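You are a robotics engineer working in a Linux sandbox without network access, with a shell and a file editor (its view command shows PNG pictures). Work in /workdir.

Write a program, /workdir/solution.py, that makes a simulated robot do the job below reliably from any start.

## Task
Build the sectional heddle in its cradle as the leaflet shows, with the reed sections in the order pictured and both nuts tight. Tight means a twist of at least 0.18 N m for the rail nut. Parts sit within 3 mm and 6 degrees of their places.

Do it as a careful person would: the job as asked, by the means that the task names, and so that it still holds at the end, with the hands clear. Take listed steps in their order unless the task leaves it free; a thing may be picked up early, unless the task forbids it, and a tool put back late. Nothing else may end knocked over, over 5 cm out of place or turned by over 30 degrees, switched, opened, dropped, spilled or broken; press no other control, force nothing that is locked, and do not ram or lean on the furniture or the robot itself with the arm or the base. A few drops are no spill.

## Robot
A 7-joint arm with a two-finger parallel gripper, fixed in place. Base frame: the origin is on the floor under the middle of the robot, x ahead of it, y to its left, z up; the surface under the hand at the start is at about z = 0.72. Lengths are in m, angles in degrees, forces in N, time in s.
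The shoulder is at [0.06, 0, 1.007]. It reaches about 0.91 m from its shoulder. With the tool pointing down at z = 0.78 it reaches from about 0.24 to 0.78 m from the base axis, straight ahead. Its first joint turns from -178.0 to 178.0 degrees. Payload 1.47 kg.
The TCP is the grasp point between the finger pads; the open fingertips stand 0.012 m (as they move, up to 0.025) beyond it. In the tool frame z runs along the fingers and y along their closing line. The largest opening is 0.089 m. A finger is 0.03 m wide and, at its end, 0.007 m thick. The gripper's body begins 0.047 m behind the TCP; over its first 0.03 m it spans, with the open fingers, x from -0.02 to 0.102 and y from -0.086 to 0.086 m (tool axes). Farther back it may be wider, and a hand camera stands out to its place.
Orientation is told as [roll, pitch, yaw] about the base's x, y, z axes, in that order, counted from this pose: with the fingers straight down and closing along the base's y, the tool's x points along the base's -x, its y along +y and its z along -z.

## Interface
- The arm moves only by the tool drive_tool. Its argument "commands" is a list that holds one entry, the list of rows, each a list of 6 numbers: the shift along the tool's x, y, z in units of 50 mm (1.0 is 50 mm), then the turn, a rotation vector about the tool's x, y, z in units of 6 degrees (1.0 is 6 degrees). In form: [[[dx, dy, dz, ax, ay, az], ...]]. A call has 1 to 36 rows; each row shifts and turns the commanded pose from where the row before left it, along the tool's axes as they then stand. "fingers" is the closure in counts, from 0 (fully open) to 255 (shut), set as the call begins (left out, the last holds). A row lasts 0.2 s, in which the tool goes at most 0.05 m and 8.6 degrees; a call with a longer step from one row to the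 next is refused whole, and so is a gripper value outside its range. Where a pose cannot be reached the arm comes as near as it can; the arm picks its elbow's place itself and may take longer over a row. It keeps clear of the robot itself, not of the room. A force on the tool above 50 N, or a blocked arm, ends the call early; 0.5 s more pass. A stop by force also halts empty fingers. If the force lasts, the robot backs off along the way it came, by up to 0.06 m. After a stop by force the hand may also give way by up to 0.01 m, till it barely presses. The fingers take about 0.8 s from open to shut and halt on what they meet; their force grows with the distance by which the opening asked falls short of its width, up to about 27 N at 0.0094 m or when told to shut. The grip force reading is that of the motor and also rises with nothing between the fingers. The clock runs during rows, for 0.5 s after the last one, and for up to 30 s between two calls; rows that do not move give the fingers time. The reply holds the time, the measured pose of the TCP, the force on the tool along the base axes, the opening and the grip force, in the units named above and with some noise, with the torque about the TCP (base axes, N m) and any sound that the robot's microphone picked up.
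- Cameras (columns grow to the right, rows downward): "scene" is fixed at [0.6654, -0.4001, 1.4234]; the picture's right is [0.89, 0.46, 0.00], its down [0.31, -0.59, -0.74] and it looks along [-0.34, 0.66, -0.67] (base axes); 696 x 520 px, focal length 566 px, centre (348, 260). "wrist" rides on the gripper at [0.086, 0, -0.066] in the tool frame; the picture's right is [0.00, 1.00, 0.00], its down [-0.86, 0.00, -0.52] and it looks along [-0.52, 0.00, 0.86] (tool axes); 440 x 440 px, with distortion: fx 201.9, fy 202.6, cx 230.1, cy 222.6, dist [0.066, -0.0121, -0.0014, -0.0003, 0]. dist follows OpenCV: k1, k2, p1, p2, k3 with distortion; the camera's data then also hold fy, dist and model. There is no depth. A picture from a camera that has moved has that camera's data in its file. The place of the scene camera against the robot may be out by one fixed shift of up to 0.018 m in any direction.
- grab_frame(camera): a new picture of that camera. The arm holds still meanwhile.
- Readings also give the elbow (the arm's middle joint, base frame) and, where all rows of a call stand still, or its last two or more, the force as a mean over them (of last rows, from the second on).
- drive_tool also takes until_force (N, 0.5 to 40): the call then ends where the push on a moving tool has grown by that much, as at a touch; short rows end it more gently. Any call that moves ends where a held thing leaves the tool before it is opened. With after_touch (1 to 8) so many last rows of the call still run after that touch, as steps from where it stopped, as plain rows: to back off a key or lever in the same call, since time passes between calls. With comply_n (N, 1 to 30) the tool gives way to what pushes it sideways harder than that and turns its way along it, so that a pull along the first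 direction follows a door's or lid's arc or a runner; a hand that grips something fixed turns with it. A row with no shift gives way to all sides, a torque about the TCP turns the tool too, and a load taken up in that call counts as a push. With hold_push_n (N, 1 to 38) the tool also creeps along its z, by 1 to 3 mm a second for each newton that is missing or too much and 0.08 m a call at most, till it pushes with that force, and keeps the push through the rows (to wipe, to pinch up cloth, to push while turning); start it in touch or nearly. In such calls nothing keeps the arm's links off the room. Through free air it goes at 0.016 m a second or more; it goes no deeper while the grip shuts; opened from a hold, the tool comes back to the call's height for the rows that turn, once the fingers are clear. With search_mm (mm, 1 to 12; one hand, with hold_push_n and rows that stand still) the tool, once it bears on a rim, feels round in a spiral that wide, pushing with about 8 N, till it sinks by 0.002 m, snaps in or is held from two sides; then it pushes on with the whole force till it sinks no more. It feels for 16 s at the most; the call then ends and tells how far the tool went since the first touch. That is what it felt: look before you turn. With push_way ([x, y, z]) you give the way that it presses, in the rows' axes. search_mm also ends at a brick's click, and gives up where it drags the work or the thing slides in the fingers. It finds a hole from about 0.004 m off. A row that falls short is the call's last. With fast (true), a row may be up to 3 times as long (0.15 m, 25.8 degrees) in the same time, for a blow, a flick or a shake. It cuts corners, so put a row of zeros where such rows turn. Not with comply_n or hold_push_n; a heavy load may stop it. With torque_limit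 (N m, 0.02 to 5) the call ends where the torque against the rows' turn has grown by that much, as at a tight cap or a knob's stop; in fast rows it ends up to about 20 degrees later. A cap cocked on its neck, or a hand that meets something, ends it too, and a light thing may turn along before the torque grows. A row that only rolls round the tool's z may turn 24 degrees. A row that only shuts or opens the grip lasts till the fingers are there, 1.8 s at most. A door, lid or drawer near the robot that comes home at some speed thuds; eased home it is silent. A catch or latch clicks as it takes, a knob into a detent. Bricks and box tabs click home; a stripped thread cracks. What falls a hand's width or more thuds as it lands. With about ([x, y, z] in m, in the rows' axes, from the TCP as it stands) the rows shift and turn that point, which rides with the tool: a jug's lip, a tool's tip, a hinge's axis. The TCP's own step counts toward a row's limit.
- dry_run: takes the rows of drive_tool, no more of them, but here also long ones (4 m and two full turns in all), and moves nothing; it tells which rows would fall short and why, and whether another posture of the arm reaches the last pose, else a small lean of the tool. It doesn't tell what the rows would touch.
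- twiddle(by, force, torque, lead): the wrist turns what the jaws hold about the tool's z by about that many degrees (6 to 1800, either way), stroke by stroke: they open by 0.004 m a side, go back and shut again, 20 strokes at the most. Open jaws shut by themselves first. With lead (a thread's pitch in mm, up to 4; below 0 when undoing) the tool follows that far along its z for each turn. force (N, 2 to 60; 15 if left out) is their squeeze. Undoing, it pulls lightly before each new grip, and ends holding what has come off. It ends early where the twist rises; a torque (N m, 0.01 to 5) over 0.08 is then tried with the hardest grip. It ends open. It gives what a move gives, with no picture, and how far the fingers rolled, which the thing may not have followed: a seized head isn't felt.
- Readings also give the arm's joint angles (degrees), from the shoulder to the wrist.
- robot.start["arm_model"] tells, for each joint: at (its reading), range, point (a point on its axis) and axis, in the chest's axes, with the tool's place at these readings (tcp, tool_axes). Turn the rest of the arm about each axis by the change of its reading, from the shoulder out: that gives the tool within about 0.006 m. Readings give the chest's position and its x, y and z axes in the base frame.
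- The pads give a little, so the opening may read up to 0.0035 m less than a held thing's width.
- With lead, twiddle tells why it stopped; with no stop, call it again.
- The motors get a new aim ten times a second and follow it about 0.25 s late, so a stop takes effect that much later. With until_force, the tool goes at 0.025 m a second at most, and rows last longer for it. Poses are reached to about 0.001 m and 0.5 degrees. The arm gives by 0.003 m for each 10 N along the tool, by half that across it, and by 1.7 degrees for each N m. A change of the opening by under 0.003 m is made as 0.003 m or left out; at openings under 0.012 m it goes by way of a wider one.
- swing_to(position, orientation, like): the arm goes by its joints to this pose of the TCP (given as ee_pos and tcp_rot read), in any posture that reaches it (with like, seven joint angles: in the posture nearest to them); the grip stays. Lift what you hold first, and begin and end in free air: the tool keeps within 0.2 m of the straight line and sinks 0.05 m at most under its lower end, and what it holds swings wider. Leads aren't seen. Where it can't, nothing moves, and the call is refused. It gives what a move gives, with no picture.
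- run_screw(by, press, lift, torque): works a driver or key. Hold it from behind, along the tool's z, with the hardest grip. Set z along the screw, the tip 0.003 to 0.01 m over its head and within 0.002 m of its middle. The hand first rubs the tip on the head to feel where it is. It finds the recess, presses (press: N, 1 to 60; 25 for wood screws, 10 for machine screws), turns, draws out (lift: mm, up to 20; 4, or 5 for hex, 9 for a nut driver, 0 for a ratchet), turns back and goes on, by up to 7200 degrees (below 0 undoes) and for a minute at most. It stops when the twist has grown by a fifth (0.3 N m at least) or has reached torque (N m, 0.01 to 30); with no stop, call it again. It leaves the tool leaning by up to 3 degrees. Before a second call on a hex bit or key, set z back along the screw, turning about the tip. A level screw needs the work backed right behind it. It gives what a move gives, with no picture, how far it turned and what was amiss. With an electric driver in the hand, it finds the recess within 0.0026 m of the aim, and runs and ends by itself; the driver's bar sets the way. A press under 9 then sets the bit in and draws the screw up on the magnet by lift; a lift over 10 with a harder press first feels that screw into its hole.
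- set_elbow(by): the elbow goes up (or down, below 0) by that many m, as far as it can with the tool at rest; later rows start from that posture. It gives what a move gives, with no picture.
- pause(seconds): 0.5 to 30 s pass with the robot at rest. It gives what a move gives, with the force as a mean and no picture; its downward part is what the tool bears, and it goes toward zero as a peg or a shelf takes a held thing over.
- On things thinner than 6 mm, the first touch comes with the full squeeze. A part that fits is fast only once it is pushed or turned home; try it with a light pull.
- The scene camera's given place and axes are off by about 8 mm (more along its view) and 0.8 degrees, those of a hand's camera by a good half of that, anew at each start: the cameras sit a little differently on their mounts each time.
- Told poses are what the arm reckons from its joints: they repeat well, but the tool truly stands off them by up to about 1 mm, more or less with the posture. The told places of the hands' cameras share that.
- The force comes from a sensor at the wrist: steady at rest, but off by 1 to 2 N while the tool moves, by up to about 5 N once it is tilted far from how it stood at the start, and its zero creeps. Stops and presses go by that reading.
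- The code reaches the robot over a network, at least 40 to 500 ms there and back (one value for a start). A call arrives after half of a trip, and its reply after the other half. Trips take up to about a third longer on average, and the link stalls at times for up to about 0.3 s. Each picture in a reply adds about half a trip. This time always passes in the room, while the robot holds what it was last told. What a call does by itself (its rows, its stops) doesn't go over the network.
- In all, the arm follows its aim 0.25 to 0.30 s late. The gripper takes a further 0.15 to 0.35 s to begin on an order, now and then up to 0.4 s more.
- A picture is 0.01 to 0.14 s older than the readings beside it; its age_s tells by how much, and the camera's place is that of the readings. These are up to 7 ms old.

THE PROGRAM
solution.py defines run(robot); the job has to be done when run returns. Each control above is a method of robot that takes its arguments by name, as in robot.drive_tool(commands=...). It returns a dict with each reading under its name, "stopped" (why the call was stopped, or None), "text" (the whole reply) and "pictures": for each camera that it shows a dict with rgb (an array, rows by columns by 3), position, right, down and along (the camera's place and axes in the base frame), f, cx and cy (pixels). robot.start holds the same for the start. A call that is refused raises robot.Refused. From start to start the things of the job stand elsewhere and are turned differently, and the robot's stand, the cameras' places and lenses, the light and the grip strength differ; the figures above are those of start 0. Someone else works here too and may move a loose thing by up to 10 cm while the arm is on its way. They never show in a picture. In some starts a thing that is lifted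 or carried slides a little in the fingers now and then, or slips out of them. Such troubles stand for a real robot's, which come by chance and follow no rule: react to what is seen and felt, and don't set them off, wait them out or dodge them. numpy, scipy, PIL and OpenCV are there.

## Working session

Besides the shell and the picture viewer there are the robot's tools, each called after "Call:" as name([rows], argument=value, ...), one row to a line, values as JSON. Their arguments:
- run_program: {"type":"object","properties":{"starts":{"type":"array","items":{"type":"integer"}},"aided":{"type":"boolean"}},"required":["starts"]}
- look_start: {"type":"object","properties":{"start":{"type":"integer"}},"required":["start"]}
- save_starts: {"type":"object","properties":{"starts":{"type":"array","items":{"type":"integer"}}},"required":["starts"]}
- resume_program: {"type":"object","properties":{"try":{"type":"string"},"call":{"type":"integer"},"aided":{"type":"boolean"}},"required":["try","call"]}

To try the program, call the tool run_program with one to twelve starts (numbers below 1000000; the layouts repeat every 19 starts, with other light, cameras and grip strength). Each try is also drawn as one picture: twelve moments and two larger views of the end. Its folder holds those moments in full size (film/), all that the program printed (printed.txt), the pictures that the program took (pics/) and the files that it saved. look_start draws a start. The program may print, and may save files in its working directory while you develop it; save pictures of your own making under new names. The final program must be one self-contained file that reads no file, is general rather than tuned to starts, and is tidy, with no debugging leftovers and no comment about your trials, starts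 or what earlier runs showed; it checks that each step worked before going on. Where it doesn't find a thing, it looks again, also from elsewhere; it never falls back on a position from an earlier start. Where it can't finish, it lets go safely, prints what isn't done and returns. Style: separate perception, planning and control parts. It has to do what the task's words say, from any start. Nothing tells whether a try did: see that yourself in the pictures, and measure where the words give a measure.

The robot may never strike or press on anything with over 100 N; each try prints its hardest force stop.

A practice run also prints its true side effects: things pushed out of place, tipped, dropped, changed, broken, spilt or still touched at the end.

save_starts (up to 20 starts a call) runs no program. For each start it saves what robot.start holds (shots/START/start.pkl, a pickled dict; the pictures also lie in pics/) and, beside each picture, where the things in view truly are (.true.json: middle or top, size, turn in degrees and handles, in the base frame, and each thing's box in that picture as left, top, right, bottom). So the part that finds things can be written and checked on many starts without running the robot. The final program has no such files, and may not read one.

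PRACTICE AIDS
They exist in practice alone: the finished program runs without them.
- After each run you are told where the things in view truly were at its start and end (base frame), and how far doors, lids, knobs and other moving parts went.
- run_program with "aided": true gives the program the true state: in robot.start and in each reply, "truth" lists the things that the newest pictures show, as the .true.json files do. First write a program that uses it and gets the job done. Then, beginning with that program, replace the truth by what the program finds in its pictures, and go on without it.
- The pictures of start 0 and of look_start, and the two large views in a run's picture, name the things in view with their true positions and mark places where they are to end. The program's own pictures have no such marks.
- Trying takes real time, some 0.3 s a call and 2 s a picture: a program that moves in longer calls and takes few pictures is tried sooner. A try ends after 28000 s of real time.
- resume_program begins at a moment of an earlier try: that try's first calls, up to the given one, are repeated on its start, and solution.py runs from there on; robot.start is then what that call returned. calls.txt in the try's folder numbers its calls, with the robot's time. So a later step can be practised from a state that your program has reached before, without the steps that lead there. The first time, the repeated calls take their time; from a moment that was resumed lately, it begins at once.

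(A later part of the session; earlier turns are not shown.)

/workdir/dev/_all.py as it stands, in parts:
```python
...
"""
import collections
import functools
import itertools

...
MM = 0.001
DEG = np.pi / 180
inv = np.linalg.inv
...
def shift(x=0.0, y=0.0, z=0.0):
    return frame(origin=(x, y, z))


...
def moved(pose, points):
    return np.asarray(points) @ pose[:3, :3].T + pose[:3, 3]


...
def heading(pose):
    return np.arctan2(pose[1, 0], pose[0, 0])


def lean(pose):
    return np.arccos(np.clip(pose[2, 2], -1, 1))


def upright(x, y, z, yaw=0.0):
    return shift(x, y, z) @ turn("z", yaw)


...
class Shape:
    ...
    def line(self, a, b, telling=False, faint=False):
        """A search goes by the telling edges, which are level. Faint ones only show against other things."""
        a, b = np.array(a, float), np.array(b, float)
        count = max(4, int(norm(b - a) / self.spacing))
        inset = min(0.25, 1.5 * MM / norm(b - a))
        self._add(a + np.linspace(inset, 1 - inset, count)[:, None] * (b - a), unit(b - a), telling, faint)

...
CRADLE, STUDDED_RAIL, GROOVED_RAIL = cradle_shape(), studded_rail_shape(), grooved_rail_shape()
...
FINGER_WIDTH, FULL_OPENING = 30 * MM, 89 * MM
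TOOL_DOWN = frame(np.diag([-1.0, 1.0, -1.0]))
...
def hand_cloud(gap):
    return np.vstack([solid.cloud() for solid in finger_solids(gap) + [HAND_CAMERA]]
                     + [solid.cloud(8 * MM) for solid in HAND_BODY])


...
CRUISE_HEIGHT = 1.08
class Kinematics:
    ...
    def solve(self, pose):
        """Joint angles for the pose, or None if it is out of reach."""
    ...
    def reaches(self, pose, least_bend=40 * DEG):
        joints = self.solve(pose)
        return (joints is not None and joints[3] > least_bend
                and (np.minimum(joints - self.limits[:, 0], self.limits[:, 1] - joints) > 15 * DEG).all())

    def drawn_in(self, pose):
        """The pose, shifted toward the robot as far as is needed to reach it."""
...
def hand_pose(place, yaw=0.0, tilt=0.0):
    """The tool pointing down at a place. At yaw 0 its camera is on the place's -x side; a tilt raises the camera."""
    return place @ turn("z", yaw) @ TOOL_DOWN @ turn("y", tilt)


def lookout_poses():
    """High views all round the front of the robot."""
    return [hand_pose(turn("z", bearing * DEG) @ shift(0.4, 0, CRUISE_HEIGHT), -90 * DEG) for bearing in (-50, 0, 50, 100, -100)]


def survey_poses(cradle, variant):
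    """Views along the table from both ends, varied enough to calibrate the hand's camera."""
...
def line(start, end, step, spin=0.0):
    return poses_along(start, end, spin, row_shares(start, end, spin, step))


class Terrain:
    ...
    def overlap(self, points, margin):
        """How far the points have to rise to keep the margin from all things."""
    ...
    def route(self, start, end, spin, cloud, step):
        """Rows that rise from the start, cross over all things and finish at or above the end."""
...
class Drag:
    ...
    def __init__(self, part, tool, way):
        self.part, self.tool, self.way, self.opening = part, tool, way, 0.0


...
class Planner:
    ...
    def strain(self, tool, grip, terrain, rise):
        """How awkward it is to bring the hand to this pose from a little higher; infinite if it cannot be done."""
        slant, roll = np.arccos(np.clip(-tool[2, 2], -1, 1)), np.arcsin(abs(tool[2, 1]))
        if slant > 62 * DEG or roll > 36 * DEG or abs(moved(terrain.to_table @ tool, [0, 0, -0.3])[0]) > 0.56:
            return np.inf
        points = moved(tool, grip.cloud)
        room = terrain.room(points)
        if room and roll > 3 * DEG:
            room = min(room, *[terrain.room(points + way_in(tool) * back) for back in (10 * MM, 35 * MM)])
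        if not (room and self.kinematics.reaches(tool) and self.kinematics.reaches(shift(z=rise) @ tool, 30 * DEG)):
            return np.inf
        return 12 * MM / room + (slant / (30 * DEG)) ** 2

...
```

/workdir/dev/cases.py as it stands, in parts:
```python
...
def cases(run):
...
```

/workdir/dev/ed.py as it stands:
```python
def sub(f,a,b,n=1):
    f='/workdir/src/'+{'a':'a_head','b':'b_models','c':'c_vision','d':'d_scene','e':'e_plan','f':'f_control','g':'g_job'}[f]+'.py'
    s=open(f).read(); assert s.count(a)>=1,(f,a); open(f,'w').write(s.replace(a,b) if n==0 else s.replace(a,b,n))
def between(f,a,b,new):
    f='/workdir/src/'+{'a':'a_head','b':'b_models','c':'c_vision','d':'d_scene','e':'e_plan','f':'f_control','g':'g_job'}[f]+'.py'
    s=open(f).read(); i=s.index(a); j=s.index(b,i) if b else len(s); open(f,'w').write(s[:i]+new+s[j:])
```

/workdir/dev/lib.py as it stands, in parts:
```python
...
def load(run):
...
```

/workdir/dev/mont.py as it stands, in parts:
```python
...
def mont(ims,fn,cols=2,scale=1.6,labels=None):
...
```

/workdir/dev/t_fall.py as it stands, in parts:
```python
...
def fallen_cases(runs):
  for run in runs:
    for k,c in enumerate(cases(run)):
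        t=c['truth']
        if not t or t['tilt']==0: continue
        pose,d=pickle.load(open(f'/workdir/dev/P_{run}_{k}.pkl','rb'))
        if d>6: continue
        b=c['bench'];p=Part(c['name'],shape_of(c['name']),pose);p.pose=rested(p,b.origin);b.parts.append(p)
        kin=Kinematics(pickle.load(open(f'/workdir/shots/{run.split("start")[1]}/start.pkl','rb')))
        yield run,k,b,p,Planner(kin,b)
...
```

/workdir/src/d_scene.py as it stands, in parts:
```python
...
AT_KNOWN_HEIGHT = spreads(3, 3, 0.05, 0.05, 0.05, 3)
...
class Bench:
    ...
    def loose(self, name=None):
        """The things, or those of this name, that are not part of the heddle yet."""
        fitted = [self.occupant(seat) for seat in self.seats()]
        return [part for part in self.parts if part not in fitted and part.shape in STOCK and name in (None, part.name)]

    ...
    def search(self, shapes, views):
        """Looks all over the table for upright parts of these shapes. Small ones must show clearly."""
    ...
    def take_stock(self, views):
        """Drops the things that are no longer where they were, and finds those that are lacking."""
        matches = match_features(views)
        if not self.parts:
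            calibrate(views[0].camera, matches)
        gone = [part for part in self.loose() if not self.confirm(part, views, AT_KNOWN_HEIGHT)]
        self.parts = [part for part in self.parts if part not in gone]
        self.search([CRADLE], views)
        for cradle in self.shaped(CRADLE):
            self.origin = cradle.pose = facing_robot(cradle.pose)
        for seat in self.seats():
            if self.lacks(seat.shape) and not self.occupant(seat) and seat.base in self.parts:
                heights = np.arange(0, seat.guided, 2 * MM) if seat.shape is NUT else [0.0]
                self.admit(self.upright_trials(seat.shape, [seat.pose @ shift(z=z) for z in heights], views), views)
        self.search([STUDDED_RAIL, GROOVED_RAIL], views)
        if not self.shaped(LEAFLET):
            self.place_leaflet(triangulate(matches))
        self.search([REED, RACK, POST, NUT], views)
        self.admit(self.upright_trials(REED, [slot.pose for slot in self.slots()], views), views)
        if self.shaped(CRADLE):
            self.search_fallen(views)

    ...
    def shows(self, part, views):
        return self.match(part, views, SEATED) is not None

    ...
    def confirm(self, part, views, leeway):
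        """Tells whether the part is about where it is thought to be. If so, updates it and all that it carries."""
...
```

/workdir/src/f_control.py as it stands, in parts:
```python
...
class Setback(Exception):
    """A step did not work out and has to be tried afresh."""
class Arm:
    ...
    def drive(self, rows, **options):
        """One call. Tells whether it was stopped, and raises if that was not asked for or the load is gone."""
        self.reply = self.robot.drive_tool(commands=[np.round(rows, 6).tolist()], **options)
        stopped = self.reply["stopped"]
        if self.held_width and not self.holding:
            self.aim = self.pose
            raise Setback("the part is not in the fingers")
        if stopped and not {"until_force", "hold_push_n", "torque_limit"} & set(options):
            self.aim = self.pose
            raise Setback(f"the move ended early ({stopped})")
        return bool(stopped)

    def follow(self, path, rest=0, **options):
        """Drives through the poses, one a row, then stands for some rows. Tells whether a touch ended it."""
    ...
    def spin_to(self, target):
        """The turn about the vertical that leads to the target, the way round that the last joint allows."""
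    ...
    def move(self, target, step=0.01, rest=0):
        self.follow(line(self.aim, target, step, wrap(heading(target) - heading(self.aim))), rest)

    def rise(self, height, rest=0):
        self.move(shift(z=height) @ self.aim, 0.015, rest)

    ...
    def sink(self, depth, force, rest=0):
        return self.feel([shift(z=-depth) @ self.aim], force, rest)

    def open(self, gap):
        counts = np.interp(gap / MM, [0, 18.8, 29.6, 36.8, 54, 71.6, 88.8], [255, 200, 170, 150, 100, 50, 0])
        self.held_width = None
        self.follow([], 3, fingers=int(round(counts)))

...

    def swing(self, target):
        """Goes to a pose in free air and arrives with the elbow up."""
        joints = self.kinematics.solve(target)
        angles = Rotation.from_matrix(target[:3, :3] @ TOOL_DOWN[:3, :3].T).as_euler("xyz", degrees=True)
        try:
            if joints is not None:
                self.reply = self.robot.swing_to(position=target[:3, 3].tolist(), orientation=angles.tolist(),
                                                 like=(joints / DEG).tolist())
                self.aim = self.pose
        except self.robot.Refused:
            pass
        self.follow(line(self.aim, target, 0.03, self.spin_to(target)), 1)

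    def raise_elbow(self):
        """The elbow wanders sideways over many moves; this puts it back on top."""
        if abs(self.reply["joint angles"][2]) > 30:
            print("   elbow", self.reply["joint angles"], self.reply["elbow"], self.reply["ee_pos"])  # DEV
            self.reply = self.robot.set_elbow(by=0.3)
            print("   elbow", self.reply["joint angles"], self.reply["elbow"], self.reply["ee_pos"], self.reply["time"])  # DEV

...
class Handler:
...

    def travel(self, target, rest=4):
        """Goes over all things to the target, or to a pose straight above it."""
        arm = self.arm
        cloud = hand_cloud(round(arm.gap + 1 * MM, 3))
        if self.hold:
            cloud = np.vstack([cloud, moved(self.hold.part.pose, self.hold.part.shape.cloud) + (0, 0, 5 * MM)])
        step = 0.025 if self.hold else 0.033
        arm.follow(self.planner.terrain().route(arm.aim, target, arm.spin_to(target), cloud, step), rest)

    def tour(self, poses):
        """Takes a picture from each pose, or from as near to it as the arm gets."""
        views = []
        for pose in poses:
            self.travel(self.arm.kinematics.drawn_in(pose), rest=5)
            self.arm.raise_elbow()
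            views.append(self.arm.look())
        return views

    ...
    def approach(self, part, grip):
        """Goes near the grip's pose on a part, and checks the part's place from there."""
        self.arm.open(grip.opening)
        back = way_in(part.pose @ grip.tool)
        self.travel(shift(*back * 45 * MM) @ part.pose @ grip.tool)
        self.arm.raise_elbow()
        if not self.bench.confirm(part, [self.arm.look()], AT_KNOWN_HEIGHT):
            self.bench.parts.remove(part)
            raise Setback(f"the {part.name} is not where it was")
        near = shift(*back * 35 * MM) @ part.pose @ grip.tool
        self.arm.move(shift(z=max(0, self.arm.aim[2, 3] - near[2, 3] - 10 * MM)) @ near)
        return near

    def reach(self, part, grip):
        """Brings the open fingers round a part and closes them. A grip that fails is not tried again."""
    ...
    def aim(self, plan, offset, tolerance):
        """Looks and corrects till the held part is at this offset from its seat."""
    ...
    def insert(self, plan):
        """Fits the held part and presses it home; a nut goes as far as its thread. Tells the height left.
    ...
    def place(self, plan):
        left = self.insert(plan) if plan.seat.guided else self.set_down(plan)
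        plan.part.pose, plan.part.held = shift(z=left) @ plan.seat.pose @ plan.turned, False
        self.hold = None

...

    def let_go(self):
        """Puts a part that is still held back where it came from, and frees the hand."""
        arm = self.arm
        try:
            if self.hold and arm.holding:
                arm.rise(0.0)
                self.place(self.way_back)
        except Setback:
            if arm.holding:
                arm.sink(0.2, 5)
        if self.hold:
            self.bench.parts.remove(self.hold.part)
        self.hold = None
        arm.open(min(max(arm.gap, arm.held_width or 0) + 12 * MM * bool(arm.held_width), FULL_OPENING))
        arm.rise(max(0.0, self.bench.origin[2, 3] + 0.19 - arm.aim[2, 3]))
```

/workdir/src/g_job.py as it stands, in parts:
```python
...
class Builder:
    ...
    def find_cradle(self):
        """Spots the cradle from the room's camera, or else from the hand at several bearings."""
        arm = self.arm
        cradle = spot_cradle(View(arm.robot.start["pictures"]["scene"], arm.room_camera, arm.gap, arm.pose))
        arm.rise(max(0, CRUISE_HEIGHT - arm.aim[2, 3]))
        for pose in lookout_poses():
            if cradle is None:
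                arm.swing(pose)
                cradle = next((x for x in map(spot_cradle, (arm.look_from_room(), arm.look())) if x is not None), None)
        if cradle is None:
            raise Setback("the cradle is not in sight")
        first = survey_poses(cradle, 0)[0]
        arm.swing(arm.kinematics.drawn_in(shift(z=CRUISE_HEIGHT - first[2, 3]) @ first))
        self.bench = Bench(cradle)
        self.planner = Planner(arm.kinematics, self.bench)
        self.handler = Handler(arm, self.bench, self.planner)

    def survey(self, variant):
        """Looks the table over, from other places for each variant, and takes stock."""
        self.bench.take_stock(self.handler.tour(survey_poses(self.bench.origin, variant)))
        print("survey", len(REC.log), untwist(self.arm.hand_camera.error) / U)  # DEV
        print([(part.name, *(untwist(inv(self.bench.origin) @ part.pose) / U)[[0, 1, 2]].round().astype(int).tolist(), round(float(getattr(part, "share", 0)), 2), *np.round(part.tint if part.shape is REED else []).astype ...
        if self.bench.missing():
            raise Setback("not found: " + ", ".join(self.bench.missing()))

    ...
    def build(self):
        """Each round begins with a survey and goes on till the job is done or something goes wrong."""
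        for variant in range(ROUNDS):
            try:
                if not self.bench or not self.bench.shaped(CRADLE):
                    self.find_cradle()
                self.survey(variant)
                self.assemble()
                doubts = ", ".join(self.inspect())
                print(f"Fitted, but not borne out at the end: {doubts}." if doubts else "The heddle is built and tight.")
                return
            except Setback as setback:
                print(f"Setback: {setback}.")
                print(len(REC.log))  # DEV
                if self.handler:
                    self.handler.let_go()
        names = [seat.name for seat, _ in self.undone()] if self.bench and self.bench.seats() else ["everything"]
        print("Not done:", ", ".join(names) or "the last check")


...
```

View /workdir/v/v.png

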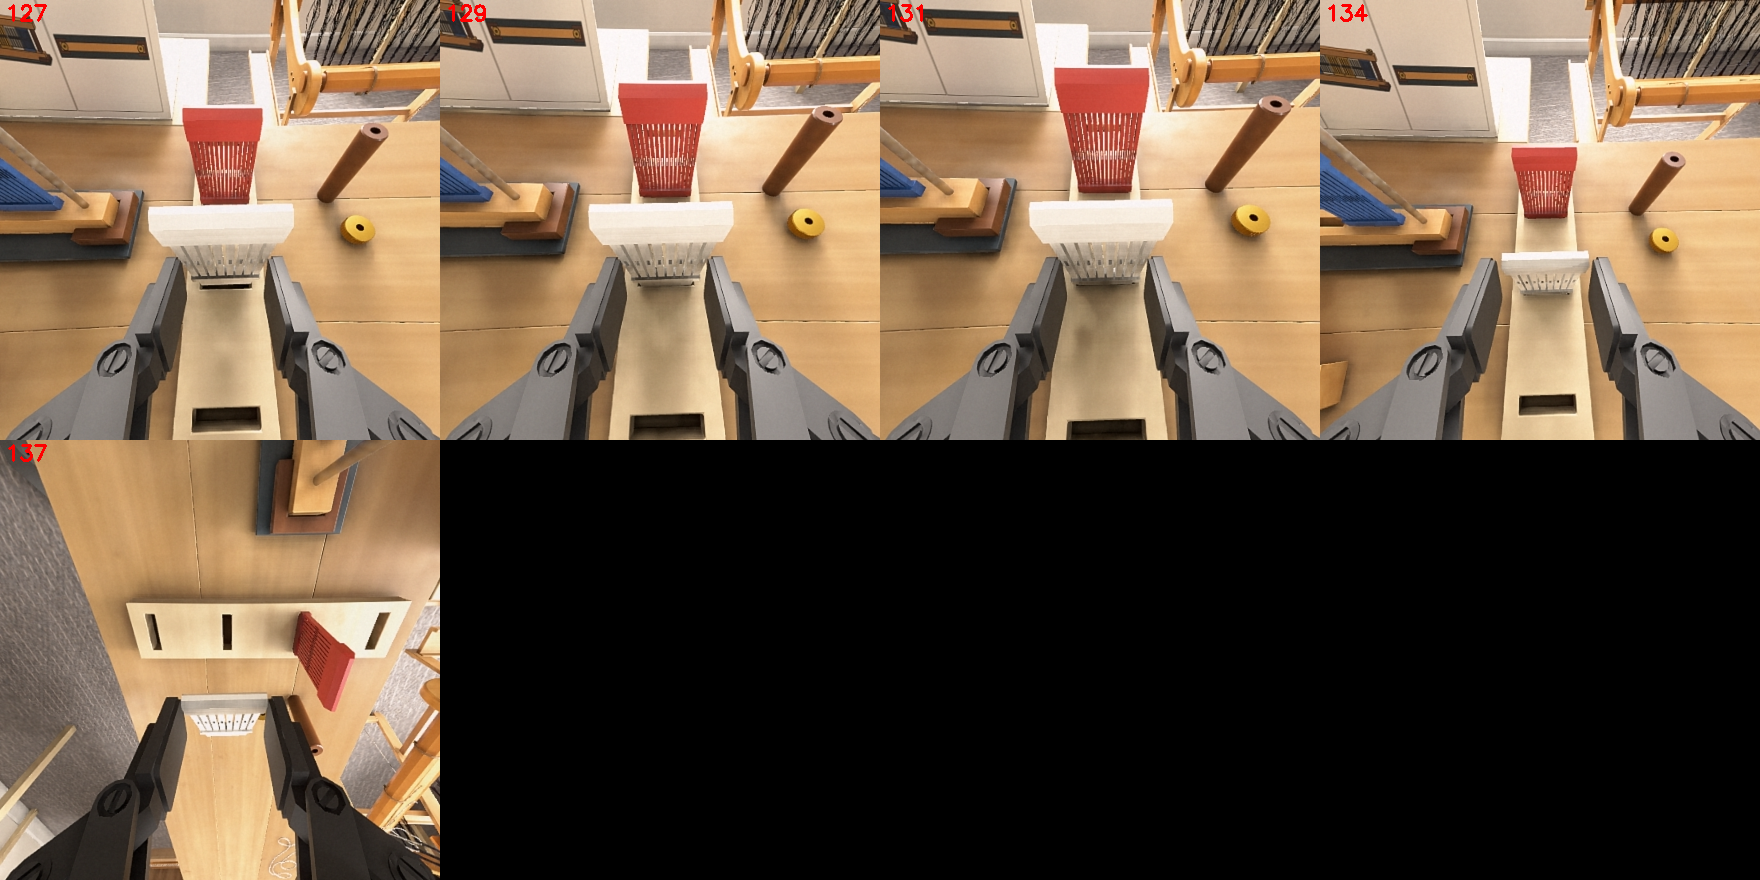

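```bash
cd /workdir && cat > dev/t_short.py <<'E'
import pickle,sys,numpy as np,re
for run in sys.argv[1:]:
    L=pickle.load(open(f'{run}/log.pkl','rb'));J=[]
    for i,(n,k,r) in enumerate(L):
        if isinstance(r,str): print(run,i,'REFUSED',r[:80]);continue
        if 'joint angles' in r: J.append(r['joint angles'])
        m=re.search(r'out of reach.*',r.get('text',''))
        if m: print(run,i,n,m.group(0)[44:170],r['joint angles'])
    J=np.array(J);print(run,J.min(0),J.max(0))
E
python3 dev/t_short.py runs/023_* runs/022_*
```

```text
runs/023_start38 19 set_elbow an: row 1 [39.0, 16.1, -32.9, 111.0, -4.8, 46.5, 56.8]
runs/023_start38 293 set_elbow an: row 1 [66.6, 26.9, 19.5, 113.4, -12.8, 42.0, -40.9]
runs/023_start38 [   0.4  -21.3  -32.9   79.3  -25.6   19.4 -130.6] [ 67.9  45.4  32.8 158.8  25.7  80.9 159.3]
runs/023_start39 19 set_elbow an: row 1 [54.3, 21.3, -28.4, 102.2, -5.5, 55.0, 76.8]
runs/023_start39 387 set_elbow an: row 1 [32.1, 15.3, 41.4, 114.0, -24.5, 55.7, -83.6]
runs/023_start39 [  -7.5  -43.2  -63.5   41.6  -38.2   31.8 -139.7] [ 92.6  66.9  43.3 129.8  26.4  92.1 163.5]
runs/023_start40 27 set_elbow an: row 1 [55.5, 21.4, 33.5, 99.4, -13.0, 63.1, 49.0]
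runs/023_start40 31 set_elbow an: row 1 [75.1, 62.8, 21.8, 58.0, -24.5, 43.1, 7.2]
runs/023_start40 406 set_elbow an: row 1 [21.3, -17.8, 32.3, 145.7, 23.9, 45.3, 116.3]
runs/023_start40 410 set_elbow an: row 1 [39.0, 2.2, 43.2, 127.0, -14.5, 53.2, -78.9]
runs/023_start40 [  -1.1  -17.8  -25.2   44.   -35.    22.6 -123.5] [107.3  67.6  43.2 152.5  26.5  85.  165.1]
runs/023_start41 27 set_elbow an: row 1 [7.2, 7.9, 32.2, 115.2, -4.9, 58.1, 41.3]
runs/023_start41 79 set_elbow an: row 1 [13.1, 15.9, -31.4, 115.4, 10.0, 51.5, -113.7]
runs/023_start41 103 set_elbow an: row 1 [14.4, -14.2, -37.1, 145.2, -12.1, 47.0, -103.6]
runs/023_start41 224 set_elbow an: row 1 [9.8, -18.9, 23.9, 146.1, -10.6, 62.4, 127.8]
runs/023_start41 229 set_elbow an: row 1 [11.9, 0.2, 32.9, 123.3, 0.0, 56.3, 44.9]
runs/023_start41 233 set_elbow an: row 1 [16.7, 8.3, 39.7, 125.0, -7.0, 49.0, -28.3]
runs/023_start41 376 set_elbow an: row 1 [32.7, 57.5, 21.6, 61.8, -30.9, 63.8, 91.2]
runs/023_start41 [ -96.2  -46.3  -39.5   60.5  -47.2   19.4 -131.1] [ 45.6  62.1  59.5 160.9  38.7  95.7 158.3]
runs/023_start42 19 set_elbow an: row 1 [55.6, 16.7, -44.8, 112.8, -1.5, 47.1, 58.3]
runs/023_start42 52 set_elbow an: row 1 [48.6, -3.0, -40.7, 136.1, -2.5, 46.4, 54.1]
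runs/023_start42 [  -0.4  -19.7  -44.8   84.4  -25.2   20.6 -148.1] [ 80.7  41.6  37.2 152.6  29.4  81.7 163.1]
runs/023_start43 159 set_elbow an: row 1 [62.9, 20.5, 29.3, 109.0, -12.2, 53.3, -36.2]
runs/023_start43 398 set_elbow an: row 1 [33.2, 5.1, 40.5, 124.6, -16.6, 51.6, -85.8]
runs/023_start43 [  -4.8  -10.   -22.8   44.8  -27.2   30.3 -113. ] [ 87.2  64.7  41.9 139.9  25.8  80.8 159.2]
runs/023_start45 17 set_elbow an: row 1 [44.3, 17.8, -34.8, 104.3, 11.5, 61.6, -40.1]
runs/023_start45 20 set_elbow an: row 1 [53.9, 20.7, -45.1, 108.7, 2.3, 48.0, 55.0]
runs/023_start45 [   0.8  -21.5  -53.1   73.2  -25.4   19.4 -141.2] [ 81.3  53.7  33.8 158.3  30.4  81.5 160.3]
runs/023_start47 19 set_elbow an: row 1 [58.0, 11.9, -31.6, 114.4, -10.5, 51.4, 78.4]
runs/023_start47 355 set_elbow an: row 1 [33.6, 4.6, 39.9, 124.7, -16.1, 51.7, -86.5]
runs/023_start47 [  -5.7   -6.7  -31.6   46.4  -21.6   21.8 -119.7] [ 94.6  63.5  40.  146.1  26.8  83.6 166.3]
runs/023_start50 15 set_elbow an: row 1 [0.2, 2.2, -31.5, 124.4, 1.7, 53.2, -123.0]
runs/023_start50 18 set_elbow an: row 1 [-3.7, -1.1, -34.0, 124.3, -1.3, 56.6, -37.5]
runs/023_start50 21 set_elbow an: row 1 [-8.1, 0.2, -30.7, 128.1, -16.6, 43.3, 62.0]
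runs/023_start50 67 set_elbow an: row 1 [11.1, 1.9, -35.6, 118.5, 22.6, 71.1, -124.0]
runs/023_start50 70 set_elbow an: row 1 [-3.2, -27.5, -24.5, 152.0, 2.7, 59.9, -115.7]
runs/023_start50 73 set_elbow an: row 1 [-4.7, 0.7, -31.4, 125.9, 0.5, 53.6, -126.5]
runs/023_start50 76 set_elbow an: row 1 [-9.8, -2.3, -33.2, 125.5, -1.7, 56.2, -42.2]
runs/023_start50 90 set_elbow an: row 1 [7.0, -10.8, -54.5, 139.7, -12.1, 47.4, -128.7]
runs/023_start50 116 set_elbow an: row 1 [-8.7, 26.7, -26.0, 99.6, 13.4, 56.7, -129.7]
runs/023_start50 140 set_elbow an: row 1 [-7.9, 3.8, -33.3, 129.2, 2.7, 47.6, -132.8]
runs/023_start50 355 set_elbow an: row 1 [-25.0, 18.5, -30.8, 128.3, 15.5, 36.9, -142.1]
runs/023_start50 [ -28.6  -34.5  -66.1   96.4  -20.8   16.8 -146.3] [ 46.1  35.6  25.5 166.   24.2  81.2 157.2]
runs/023_start52 19 set_elbow an: row 1 [54.6, 13.9, -41.2, 114.6, -5.4, 47.6, 63.2]
runs/023_start52 283 set_elbow an: row 1 [40.8, 7.2, 31.7, 119.3, -4.8, 54.6, 120.2]
runs/023_start52 286 set_elbow an: row 1 [38.5, -2.2, 34.8, 125.5, 1.8, 56.2, 27.5]
runs/023_start52 [  -3.3  -19.2  -41.2   84.2  -25.9   22.  -129.3] [ 78.6  44.5  37.6 149.8  28.4  81.  156.3]
runs/023_start55 19 set_elbow an: row 1 [57.5, 12.6, -33.7, 114.1, -9.3, 50.9, 76.2]
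runs/023_start55 161 set_elbow an: row 1 [49.4, 15.6, 38.2, 117.3, -12.5, 51.0, -40.1]
runs/023_start55 214 set_elbow an: row 1 [60.3, 36.7, 21.9, 83.8, -14.3, 62.3, -50.5]
runs/023_start55 389 set_elbow an: row 1 [33.8, 0.0, 33.5, 129.4, -13.0, 49.1, -93.9]
runs/023_start55 [  -3.2  -27.6  -33.7   52.   -25.2   26.3 -124.1] [ 80.8  60.4  38.2 140.   28.   83.1 160.8]
runs/023_start56 27 set_elbow an: row 1 [73.5, 19.8, 13.3, 98.2, -5.1, 62.5, 44.4]
runs/023_start56 364 set_elbow an: row 1 [20.4, -17.5, 33.4, 145.4, 23.9, 45.0, 117.1]
runs/023_start56 368 set_elbow an: row 1 [38.2, 1.8, 43.9, 127.4, -14.2, 52.6, -79.0]
runs/023_start56 [  -3.8  -17.5  -25.1   44.9  -22.7   26.2 -123.1] [ 97.8  62.3  43.9 152.6  27.6  81.  165.3]
runs/022_start20 19 set_elbow an: row 1 [48.1, 17.8, -19.6, 105.3, -10.8, 54.4, 80.7]
runs/022_start20 336 set_elbow an: row 1 [74.4, 28.9, 7.9, 88.7, 10.8, 54.5, -59.8]
runs/022_start20 388 set_elbow an: row 1 [33.7, 15.0, 39.2, 113.5, -23.1, 55.8, -85.0]
runs/022_start20 [  -2.9    0.6  -39.6   39.2  -27.3   33.  -109.6] [ 80.6  67.6  42.4 129.2  25.9  88.8 163.4]
runs/022_start25 25 set_elbow an: row 1 [11.6, 20.0, 31.2, 104.1, -11.7, 59.3, 138.0]
runs/022_start25 28 set_elbow an: row 1 [-0.7, 14.3, 46.5, 110.5, -12.3, 59.9, 51.6]
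runs/022_start25 [ -17.9  -32.2  -25.5   74.7  -20.1   19.5 -150.1] [ 44.4  47.9  46.5 160.8  27.4  81.7 156.8]
runs/022_start27 17 set_elbow an: row 1 [-7.4, 7.2, -37.7, 116.6, 5.3, 57.6, -47.5]
runs/022_start27 20 set_elbow an: row 1 [3.6, 9.5, -49.4, 120.9, -5.4, 42.5, 49.5]
runs/022_start27 23 set_elbow an: row 1 [-3.4, 18.0, -37.6, 108.6, 26.2, 71.2, 38.2]
runs/022_start27 54 set_elbow an: row 1 [-6.6, 0.4, -46.2, 132.9, 0.7, 47.0, 36.6]
runs/022_start27 105 set_elbow an: row 1 [-9.1, 11.2, -37.8, 122.1, 9.4, 49.4, -142.6]
runs/022_start27 311 set_elbow an: row 1 [5.6, 3.2, 37.7, 146.5, -3.2, 30.6, 135.8]
runs/022_start27 [-101.4  -47.1  -49.4   72.7  -28.7   17.8 -147.1] [ 31.8  55.   63.9 162.3  41.6  94.4 158.8]
runs/022_start30 27 set_elbow an: row 1 [55.7, 20.6, 33.6, 100.2, -12.4, 62.9, 49.4]
runs/022_start30 256 set_elbow an: row 1 [62.3, 23.7, 33.2, 102.0, -3.8, 47.2, -40.9]
runs/022_start30 273 set_elbow an: row 1 [4.8, 4.9, 30.1, 124.0, 18.5, 56.6, 68.9]
runs/022_start30 276 set_elbow an: row 1 [18.4, -3.5, 59.8, 130.3, -15.3, 63.4, 131.2]
runs/022_start30 279 set_elbow an: row 1 [81.6, 21.6, 4.1, 98.5, -1.5, 60.1, 131.2]
runs/022_start30 311 set_elbow an: row 1 [36.1, 7.5, 47.4, 121.2, -22.5, 68.5, 140.0]
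runs/022_start30 314 set_elbow an: row 1 [70.8, 31.4, 21.0, 85.6, -11.3, 65.6, 138.8]
runs/022_start30 317 set_elbow an: row 1 [70.2, 24.3, 23.7, 93.2, -10.7, 64.6, 51.8]
runs/022_start30 321 set_elbow an: row 1 [66.4, 24.7, 25.9, 116.3, -3.4, 53.5, -146.4]
runs/022_start30 394 set_elbow an: row 1 [59.3, 20.7, 30.4, 99.5, -11.2, 62.8, 48.4]
runs/022_start30 415 set_elbow an: row 1 [61.4, 22.4, 28.3, 122.3, -16.5, 39.3, -34.2]
runs/022_start30 427 set_elbow an: row 1 [72.7, 24.4, 23.2, 98.5, 1.4, 47.8, -42.7]
runs/022_start30 446 set_elbow an: row 1 [29.6, 0.2, 51.9, 127.5, -17.4, 65.9, 135.6]
runs/022_start30 449 set_elbow an: row 1 [69.6, 24.9, 20.7, 95.3, -9.3, 61.7, 137.9]
runs/022_start30 452 set_elbow an: row 1 [58.4, 20.3, 35.9, 101.2, -13.0, 62.8, 53.8]
runs/022_start30 456 set_elbow an: row 1 [53.8, 19.8, 37.0, 127.1, -18.0, 38.6, -31.7]
runs/022_start30 465 set_elbow an: row 1 [66.0, 32.9, 31.1, 88.9, -7.1, 51.6, -39.7]
runs/022_start30 484 set_elbow an: row 1 [37.2, 8.8, 44.1, 119.8, -23.4, 68.4, 138.4]
runs/022_start30 487 set_elbow an: row 1 [70.6, 31.7, 19.1, 84.7, -10.4, 65.6, 136.3]
runs/022_start30 490 set_elbow an: row 1 [70.3, 24.8, 21.4, 91.9, -9.5, 65.3, 49.1]
runs/022_start30 494 set_elbow an: row 1 [83.3, 15.8, 7.1, 127.5, -2.2, 37.3, -42.9]
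runs/022_start30 525 set_elbow an: row 1 [63.0, 16.9, 25.9, 103.8, -7.6, 61.2, 46.7]
runs/022_start30 549 set_elbow an: row 1 [81.7, 27.1, 13.9, 92.8, 5.1, 49.8, -44.2]
runs/022_start30 568 set_elbow an: row 1 [45.3, 4.7, 38.1, 123.1, -19.7, 67.9, 138.4]
runs/022_start30 571 set_elbow an: row 1 [67.3, 29.6, 25.6, 89.2, -13.4, 64.4, 140.8]
runs/022_start30 574 set_elbow an: row 1 [63.5, 24.0, 31.9, 95.3, -13.3, 64.9, 54.0]
runs/022_start30 595 set_elbow an: row 1 [48.6, 14.7, 35.5, 139.1, 43.5, 18.0, -93.2]
runs/022_start30 760 set_elbow an: row 1 [20.3, -17.7, 33.3, 145.0, 23.7, 46.1, 116.9]
runs/022_start30 764 set_elbow an: row 1 [37.9, 2.1, 43.8, 126.8, -13.7, 53.0, -79.6]
runs/022_start30 [  -1.1  -19.1  -33.4   43.3  -98.3    5.2 -154.1] [118.2  63.5  68.1 152.5  57.5  84.4 167.3]
runs/022_start32 19 set_elbow an: row 1 [56.9, 12.4, -35.0, 114.6, -9.0, 49.8, 72.9]
runs/022_start32 158 set_elbow an: row 1 [46.1, 17.1, 41.8, 116.3, -14.1, 51.9, -39.0]
runs/022_start32 219 set_elbow an: row 1 [60.2, 37.0, 22.1, 83.1, -14.7, 62.8, -50.1]
runs/022_start32 [   3.3   -6.5  -35.    44.5  -24.9   24.7 -136.4] [ 80.7  69.5  41.8 141.3  27.5  81.9 163.7]
runs/022_start34 19 set_elbow an: row 1 [53.3, 22.5, -35.3, 103.0, -1.1, 52.0, 66.3]
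runs/022_start34 327 set_elbow an: row 1 [51.9, 25.8, 29.5, 97.6, 0.1, 51.2, -57.2]
runs/022_start34 396 set_elbow an: row 1 [47.0, 30.7, 24.7, 84.4, -13.4, 68.0, -61.7]
runs/022_start34 420 set_elbow an: row 1 [32.5, 9.7, 33.9, 119.4, -19.3, 51.6, -92.2]
runs/022_start34 [   4.   -12.7  -44.5   41.5  -25.9   33.6 -146. ] [ 79.8  65.5  40.  127.6  28.2  81.2 175.4]
runs/022_start35 19 set_elbow an: row 1 [46.0, 33.3, -30.1, 86.3, 3.0, 58.0, 64.1]
runs/022_start35 142 set_elbow an: row 1 [74.0, 14.3, 3.9, 114.6, -0.7, 51.3, -56.4]
runs/022_start35 [  -2.9   -0.2  -48.1   25.5  -19.2   29.2 -122.1] [ 85.   74.5  39.6 129.4  27.3  86.8 165.2]
```

```bash
cd /workdir && cp -r src src_v3 && cat > /tmp/e1.py <<'E'
import sys;sys.path.insert(0,'/workdir/dev')
from ed import *
sub('a','import collections\n','import collections\nimport contextlib\n')
# reach: keep the wrist bent
sub('e','''        return (joints is not None and joints[3] > least_bend
''','''        return (joints is not None and joints[3] > least_bend and joints[5] > 12 * DEG
''')
sub('e','''def lookout_poses():''','''def slant(tool):
    return np.pi - lean(tool)


def plumb(tool):
    return hand_pose(upright(*tool[:3, 3], heading(tool) + np.pi))


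def lookout_poses():''')
sub('e','''        slant, roll = np.arccos(np.clip(-tool[2, 2], -1, 1)), np.arcsin(abs(tool[2, 1]))
        if slant > 62 * DEG''','''        roll = np.arcsin(abs(tool[2, 1]))
        if slant(tool) > 62 * DEG''')
sub('e','(slant / (30 * DEG)) ** 2','(slant(tool) / (30 * DEG)) ** 2')
sub('f','''        self.reply = self.robot.drive_tool(commands=[np.round(rows, 6).tolist()], **options)
        stopped''','''        try:
            self.reply = self.robot.drive_tool(commands=[np.round(rows, 6).tolist()], **options)
        except self.robot.Refused as refusal:
            raise Setback(f"a move was refused ({refusal})") from None
        stopped''')
sub('f','''                self.aim = self.pose
            if touched:
                return True
''','''                self.aim = self.pose
                if not options:
                    raise Setback("the arm falls short of its aim")
            if touched:
                return True
            path = [self.aim @ inv(chunk[-1]) @ pose for pose in path]
''')
between('f','    def swing(self, target):','    def raise_elbow','''    def swing(self, target):
        """Rises, goes to a pose high over the table and arrives with the elbow up and the wrist bent down."""
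        target = self.kinematics.drawn_in(shift(z=CRUISE_HEIGHT - target[2, 3]) @ target)
        joints = self.kinematics.solve(target)
        angles = Rotation.from_matrix(target[:3, :3] @ TOOL_DOWN[:3, :3].T).as_euler("xyz", degrees=True)
        with contextlib.suppress(Setback):
            self.move(self.kinematics.drawn_in(shift(z=max(0, CRUISE_HEIGHT - self.aim[2, 3])) @ self.aim), 0.015)
        with contextlib.suppress(self.robot.Refused):
            if joints is not None:
                self.reply = self.robot.swing_to(position=target[:3, 3].tolist(), orientation=angles.tolist(),
                                                 like=(joints / DEG).tolist())
                self.aim = self.pose
        self.follow(line(self.aim, target, 0.03, self.spin_to(target)), 1)

''')
between('f','    def travel(self','    def tour','''    def travel(self, target, rest=4):
        """Goes over all things to the target, or to a pose straight above it. A steeply tilted hand is set
        plumb before it turns, which keeps the wrist from flipping over."""
        arm, terrain = self.arm, self.planner.terrain()
        cloud = hand_cloud(round(arm.gap + 1 * MM, 3))
        if self.hold:
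            cloud = np.vstack([cloud, moved(self.hold.part.pose, self.hold.part.shape.cloud) + (0, 0, 5 * MM)])
        step = 0.025 if self.hold else 0.033
        turning = abs(arm.spin_to(target)) > 30 * DEG
        for stop in [plumb(pose) for pose in (arm.aim, target) if turning and slant(pose) > 25 * DEG] + [target]:
            arm.follow(terrain.route(arm.aim, stop, arm.spin_to(stop), cloud, step), rest * (stop is target))

''')
sub('f','''        self.arm.open(grip.opening)
        back = way_in''','''        overlap = self.planner.terrain().overlap(moved(self.arm.aim, grip.cloud), 4 * MM)
        if overlap > 0:
            self.arm.rise(overlap)
        self.arm.open(grip.opening)
        back = way_in''')
sub('e','''        self.part, self.tool, self.way, self.opening = part, tool, way, 0.0
''','''        self.part, self.tool, self.way = part, tool, way
        self.opening, self.cloud = 0.0, hand_cloud(0.0)
''')
sub('g','''        arm.rise(max(0, CRUISE_HEIGHT - arm.aim[2, 3]))
''','')
sub('g','''        first = survey_poses(cradle, 0)[0]
        arm.swing(arm.kinematics.drawn_in(shift(z=CRUISE_HEIGHT - first[2, 3]) @ first))
''','')
sub('g','''        self.bench.take_stock(self.handler.tour(survey_poses(self.bench.origin, variant)))
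''','''        poses = survey_poses(self.bench.origin, variant)
        self.arm.swing(poses[0])
        self.bench.take_stock(self.handler.tour(poses))
''')
sub('g','''                if self.handler:
                    self.handler.let_go()
''','''                if self.handler:
                    with contextlib.suppress(Setback):
                        self.handler.let_go()
''')
sub('d','''        """Drops the things that are no longer where they were, and finds those that are lacking."""''',
'''        """Drops the things that are no longer where they were, and finds those that are lacking. Loose rails
        are always found anew, since a shift along their length hardly shows."""''')
sub('d','''        gone = [part for part in self.loose() if not self.confirm(part, views, AT_KNOWN_HEIGHT)]
''','''        gone = [part for part in self.loose()
                if part.shape in (STUDDED_RAIL, GROOVED_RAIL) or not self.confirm(part, views, AT_KNOWN_HEIGHT)]
''')
E
python3 /tmp/e1.py && sed -n '/def follow/,/def spin_to/p' src/f_control.py && cat dev/t_plan.py dev/t_fall.py dev/cases.py
```

```text
    def follow(self, path, rest=0, **options):
        """Drives through the poses, one a row, then stands for some rows. Tells whether a touch ended it."""
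        path = list(path)
        path += [path[-1] if path else self.aim] * rest
        while path:
            chunk, path = path[:36], path[36:]
            touched = self.drive([untwist(inv(a) @ b) / spreads(50, 50, 50, 6, 6, 6)
                                  for a, b in zip([self.aim] + chunk, chunk)], **options)
            start, self.aim = self.aim, chunk[-1]
            if touched:
                way = unit(self.aim[:3, 3] - start[:3, 3])
                self.aim = shift(*(way * (way @ (self.pose - self.aim)[:3, 3]))) @ self.aim
            miss = untwist(inv(self.aim) @ self.pose)
            if norm(miss[:3]) > 6 * MM or norm(miss[3:]) > 2.5 * DEG:
                self.aim = self.pose
                if not options:
                    raise Setback("the arm falls short of its aim")
            if touched:
                return True
            path = [self.aim @ inv(chunk[-1]) @ pose for pose in path]
        return False

    def spin_to(self, target):
from lib import *
def bench_of(st):
    T=truth(st); g=lambda n:[t for t in T if t['name']==n]
    P=lambda t:upright(*t['centre'][:2],.72,t['yaw']*DEG)
    ps=g('end post');c=facing_robot(upright(*np.mean([p['centre'][:2] for p in ps],0),.72,ps[0]['yaw']*DEG))@shift(y=-.03) if len(ps)==2 else facing_robot(P(g('heddle cradle')[0])); b=Bench(c)
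    b.parts=[Part('cradle',CRADLE,c),Part('leaflet',LEAFLET,c@shift(y=.143))]
    b.parts+=[Part('studded rail',STUDDED_RAIL,P(t)) for t in g('studded rail')]+[Part('grooved rail',GROOVED_RAIL,P(t)) for t in g('grooved rail')]
    b.parts+=[Part('nut',NUT,P(t)) for t in g('rail nut')]
    for s,cols in((-1,'yellow red blue white'),(1,'blue yellow red white')):
        b.parts+=[Part('rack',RACK,c@shift(s*.265,-.0224)),Part('post',POST,c@shift(s*.37,.03))]
        b.parts+=[Part(k+' reed',REED,c@shift(s*.265,-.0224+y,.003)) for k,y in zip(cols.split(),SLOT_YS)]
    return b
if __name__=='__main__':
  for st in map(int,sys.argv[1:] or range(19)):
    b=bench_of(st);k=Kinematics(pickle.load(open(f'/workdir/shots/{st}/start.pkl','rb')));pl=Planner(k,b);hand=hand_pose(b.origin@shift(z=.2))
    out=[];t=time.time()
    def do(plan,tag):
        global hand
        if plan.part.shape is POST: b.parts.append(Part('peg',PEG,plan.part.pose))
        out.append('%s%s/%d/%d'%(tag,'' if not plan.grip.tilt else '*%d'%round(plan.grip.tilt/DEG),round(heading(inv(b.origin)@plan.part.pose@plan.grip.tool)/DEG/15)*15%360,round(heading(plan.turned@plan.grip.tool)/DEG)%360))
        plan.part.pose=plan.seat.pose@plan.turned;hand=plan.part.pose@plan.grip.tool
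    for i in range(12):
        seat=b.seats()[i]
        for nut in b.loose('nut'):
            plan=pl.awkward(nut) and pl.relocation(nut,hand)
            if plan: do(plan,'MOVE%s->%s'%((moved(inv(b.origin),nut.pose[:3,3])[:2]*1000).round(),plan.seat.on_base[:2,3]*1000))
        for part in sorted(b.loose(seat.name),key=lambda p:distance(p.pose,seat.pose)):
            plan=pl.fitting(part,seat,hand)
            if plan: do(plan,seat.name[0]); break
        else: out.append('FAIL '+seat.name+str(len(b.loose(seat.name))))
    print(st,round(time.time()-t),' '.join(out),flush=True)
from cases import *
def fallen_cases(runs):
  for run in runs:
    for k,c in enumerate(cases(run)):
        t=c['truth']
        if not t or t['tilt']==0: continue
        pose,d=pickle.load(open(f'/workdir/dev/P_{run}_{k}.pkl','rb'))
        if d>6: continue
        b=c['bench'];p=Part(c['name'],shape_of(c['name']),pose);p.pose=rested(p,b.origin);b.parts.append(p)
        kin=Kinematics(pickle.load(open(f'/workdir/shots/{run.split("start")[1]}/start.pkl','rb')))
        yield run,k,b,p,Planner(kin,b)
def say(pl,plan):
    o=inv(pl.bench.origin);out=''
    for T in plan.part.pose@plan.grip.tool,plan.seat.pose@plan.turned@plan.grip.tool:
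        j=pl.kinematics.solve(T);t=pl.terrain(plan.part)
        out+=' (%d,%d) lean %d cam %+d roll %d room %d j5,6=%d,%d;'%(*(o@T)[:2,3]/MM,np.arccos(-T[2,2])/DEG,np.sign(T[2,0]),np.arcsin(T[2,1])/DEG,t.room(moved(T,plan.grip.cloud))/MM,*j[4:6]/DEG)
    return out+' w%d/%d z%d %s'%(plan.grip.width/MM,plan.grip.opening/MM,moved(plan.grip.tool,plan.grip.pads)[2]/MM,'UP' if lean(plan.seat.pose)<.1 else 'lying')
def simulate(tag,b,p,pl):
    seat=[s for s in b.seats() if s.name==p.name and not b.occupant(s)][0]
    for step in range(5):
        t0=time.time();plan=pl.next_step(p,seat,hand_pose(b.origin))
        if isinstance(plan,Drag):
            print(tag,p.name,'%.0fs'%(time.time()-t0),'DRAG',(plan.way@b.origin[:3,:3]/MM).round(),'lean %d'%(np.arccos(-(p.pose@plan.tool)[2,2])/DEG),flush=True)
            p.pose=shift(*plan.way)@put_down(p.shape,p.pose,b.origin,np.abs(p.pose[2,:2 if p.shape in(REED,POST) else 3]).argmax());continue
        print(tag,p.name,'%.0fs'%(time.time()-t0),(plan.part.name if plan.part is not p else '')+say(pl,plan)+(' SEAT' if plan.seat is seat else '' if plan.seat.guided else ' table') if plan else ('none; usable',len(list(pl.usable(fallen_grips_for(p.shape),p.pose,pl.terrain(p))))),flush=True)
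        if not plan or plan.part is p and lean(plan.seat.pose)<.1: break
        q=plan.part;q.pose=plan.seat.pose@plan.turned;q.pose=put_down(q.shape,q.pose,b.origin,np.abs(q.pose[2,:3]).argmax());q.pose=rested(q,b.origin)
if __name__=='__main__':
  for run,k,b,p,pl in fallen_cases(sys.argv[1:]):
    if p.shape is NUT:
        for s in b.seats()[:10]:
            if not b.occupant(s):
                for q in b.loose(s.name)[:1]: b.parts.remove(q)
                b.parts.append(Part(s.name,s.shape,s.pose))
    simulate(f'{run[-1]}.{k}',b,p,pl)
    if p.shape is NUT:
        p.pose=b.origin@shift(-.33,-.09)@NUT.flip;simulate('flipped',b,p,pl)
from lib import *
SH={'reed':REED,'post':POST,'nut':NUT,'cradle':CRADLE,'rack':RACK,'leaflet':LEAFLET,'peg':PEG,'studded rail':STUDDED_RAIL,'grooved rail':GROOVED_RAIL}
def shape_of(n): return SH.get(n) or SH[n.split()[-1]]
KEY={'post':'end post','nut':'rail nut'}
def cases(run):
    arm,L,V=load(run);C=pickle.load(open(f'/workdir/runs/{run}/cases.pkl','rb'));out=[]
    for c in C:
        arm.hand_camera.error=c['error'];b=Bench(c['origin'])
        for n,p,t in c['parts']:
            q=Part(n,shape_of(n),p);q.tint=t;b.parts.append(q)
        views=[V[i] for i in range(c['first'],c['last']) if i in V]
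        T={}
        for i in range(c['first'],c['last']):
            for t in L[i][2].get('truth',[]) if isinstance(L[i][2],dict) else []:
                if KEY.get(c['name'],c['name']) in t['name']: T[tuple(np.round(t['centre'],2))]=t
        old=[o['truth'] for o in out if o['truth']]
        same=[moved(p.pose,p.shape.cloud.mean(0)) for p in b.parts if p.name==c['name']]+[np.array(o['centre']) for o in old]
        T=[t for t in T.values() if all(norm(np.array(t['centre'])-s)>.02 for s in same)]
        out.append(dict(run=run,name=c['name'],at=c['at'],bench=b,views=views,truth=T[0] if T else None))
    return out
RUNS=[f'013_start{s}' for s in (0,3,5,8)]+[f'014_start{s}' for s in (0,2,5,7,8)]
def close_views(c,n=2,half=.085):
    p=np.array(c['truth']['centre']);ok=[]
    for v in c['views']:
        px=v.project(p[None])[0];d=norm(v.pose[:3,3]-p)
        if v.inside(px,50) and px[1]<330 and not v.hidden(p[None]+(0,0,.01),c['bench'].parts)[0]: ok.append((d,v,px))
    ok.sort(key=lambda x:x[0]);return ok[:n]
def crop(im,px,r,s=1,out=300):
    M=np.array([[1,0,-(px[0]-r)*s],[0,1,-(px[1]-r)*s]],float)*out/(2*r*s)
    return cv2.warpAffine(im,M,(out,out),flags=cv2.INTER_CUBIC)
if __name__=='__main__':
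    ims=[];lab=[]
    for run in RUNS[:4]:
        for k,c in enumerate(cases(run)):
            t=c['truth'];o=inv(c['bench'].origin)
            if not t: print(run,k,c['name'],'no truth');continue
            print(run,k,c['name'],'at',moved(o,c['at'][:3,3])/MM,'->',moved(o,t['centre'])/MM,t['tilt'],t['foot_top_z'])
            if 'reed' in c['name']:
                cv=close_views(c)
                for d,v,px in (cv+cv)[:2]: ims.append(crop(v.rgb,px,.085*202/d));lab.append(f'{run[-1]}.{k}')
    mont(ims,'/workdir/v/v.png',6,1,lab)
```

```bash
cd /workdir && cat > /tmp/e2.py <<'E'
import sys;sys.path.insert(0,'/workdir/dev')
from ed import *
between('f','    def let_go(self):',None,'''    def let_go(self):
        """Puts a part that is still held back where it came from, or else lowers it, and frees the hand."""
        arm = self.arm
        for put_away in lambda: self.place(self.way_back), lambda: arm.sink(0.2, 5):
            if self.hold and arm.holding:
                with contextlib.suppress(Setback):
                    put_away()
        if self.hold:
            self.bench.parts.remove(self.hold.part)
        self.hold = None
        with contextlib.suppress(Setback):
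            arm.open(min(max(arm.gap, arm.held_width or 0) + 12 * MM * bool(arm.held_width), FULL_OPENING))
            arm.rise(max(0.0, self.bench.origin[2, 3] + 0.19 - arm.aim[2, 3]))
''')
sub('g','''                    with contextlib.suppress(Setback):
                        self.handler.let_go()
''','''                    self.handler.let_go()
''')
E
python3 /tmp/e2.py; (python3 dev/t_plan.py > /tmp/plan.txt 2>&1 &) ; cat > /tmp/t1.py <<'E'
import sys;sys.path.insert(0,'/workdir/dev')
from cases import *
ims=[];lab=[]
for run in [f'014_start{s}' for s in (0,2,3,5,7,8)]:
    try: cs=cases(run)
    except Exception as e: print(run,e);continue
    for k,c in enumerate(cs):
        t=c['truth'];o=inv(c['bench'].origin)
        if not t: print(run,k,c['name'],'no truth');continue
        print(run,k,c['name'],'at',moved(o,c['at'][:3,3])/MM,'->',moved(o,t['centre'])/MM,t['tilt'],t['foot_top_z'])
        try:
            pose,d=pickle.load(open(f'/workdir/dev/P_{run}_{k}.pkl','rb'));print('   ',Rotation.from_matrix((o@pose)[:3,:3]).as_euler('ZYX',degrees=True),(o@pose)[:3,3]/MM,d)
        except Exception as e: pass
        if t['tilt']>5:
            for j in 2,6: ims.append(c['views'][j].rgb);lab.append(f'{run[-1]}.{k}')
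mont(ims,'/workdir/v/v.png',4,1,lab)
E
python3 /tmp/t1.py
```

```text
014_start0 0 studded rail at [-23.11  47.74  40.89] -> [-38.8   80.88  70.02] 0 [0.72, 0.859]
014_start2 0 studded rail at [-1.89  4.83 40.23] -> [-16.88 109.17  33.8 ] 72 [0.719, 0.788]
    [ -0.01  -0.01 -71.14] [-15.26  43.12  12.5 ] 1.8371460288105563
014_start3 0 studded rail at [25.25 47.33 39.74] -> [40.01 77.77 68.84] 0 [0.72, 0.859]
014_start5 0 studded rail at [-0.07 15.69 40.17] -> [ 1.31 49.88 77.29] 3 [0.72, 0.874]
    [1.58 2.42 2.25] [-2.62 53.34  7.91] 1.2239398623693933
014_start7 0 studded rail at [ 1.95  4.58 40.14] -> [ 21.05 112.2   36.54] 69 [0.719, 0.794]
    [ -0.2    0.3  -68.75] [20.11 47.75 11.06] 0.6253599528336538
014_start8 0 studded rail at [ 0.31  4.31 40.53] -> [  0.41 109.07  33.47] 72 [0.719, 0.788]
    [  0.06   0.03 -71.95] [ 1.19 42.55 12.93] 1.3050653553872744
```

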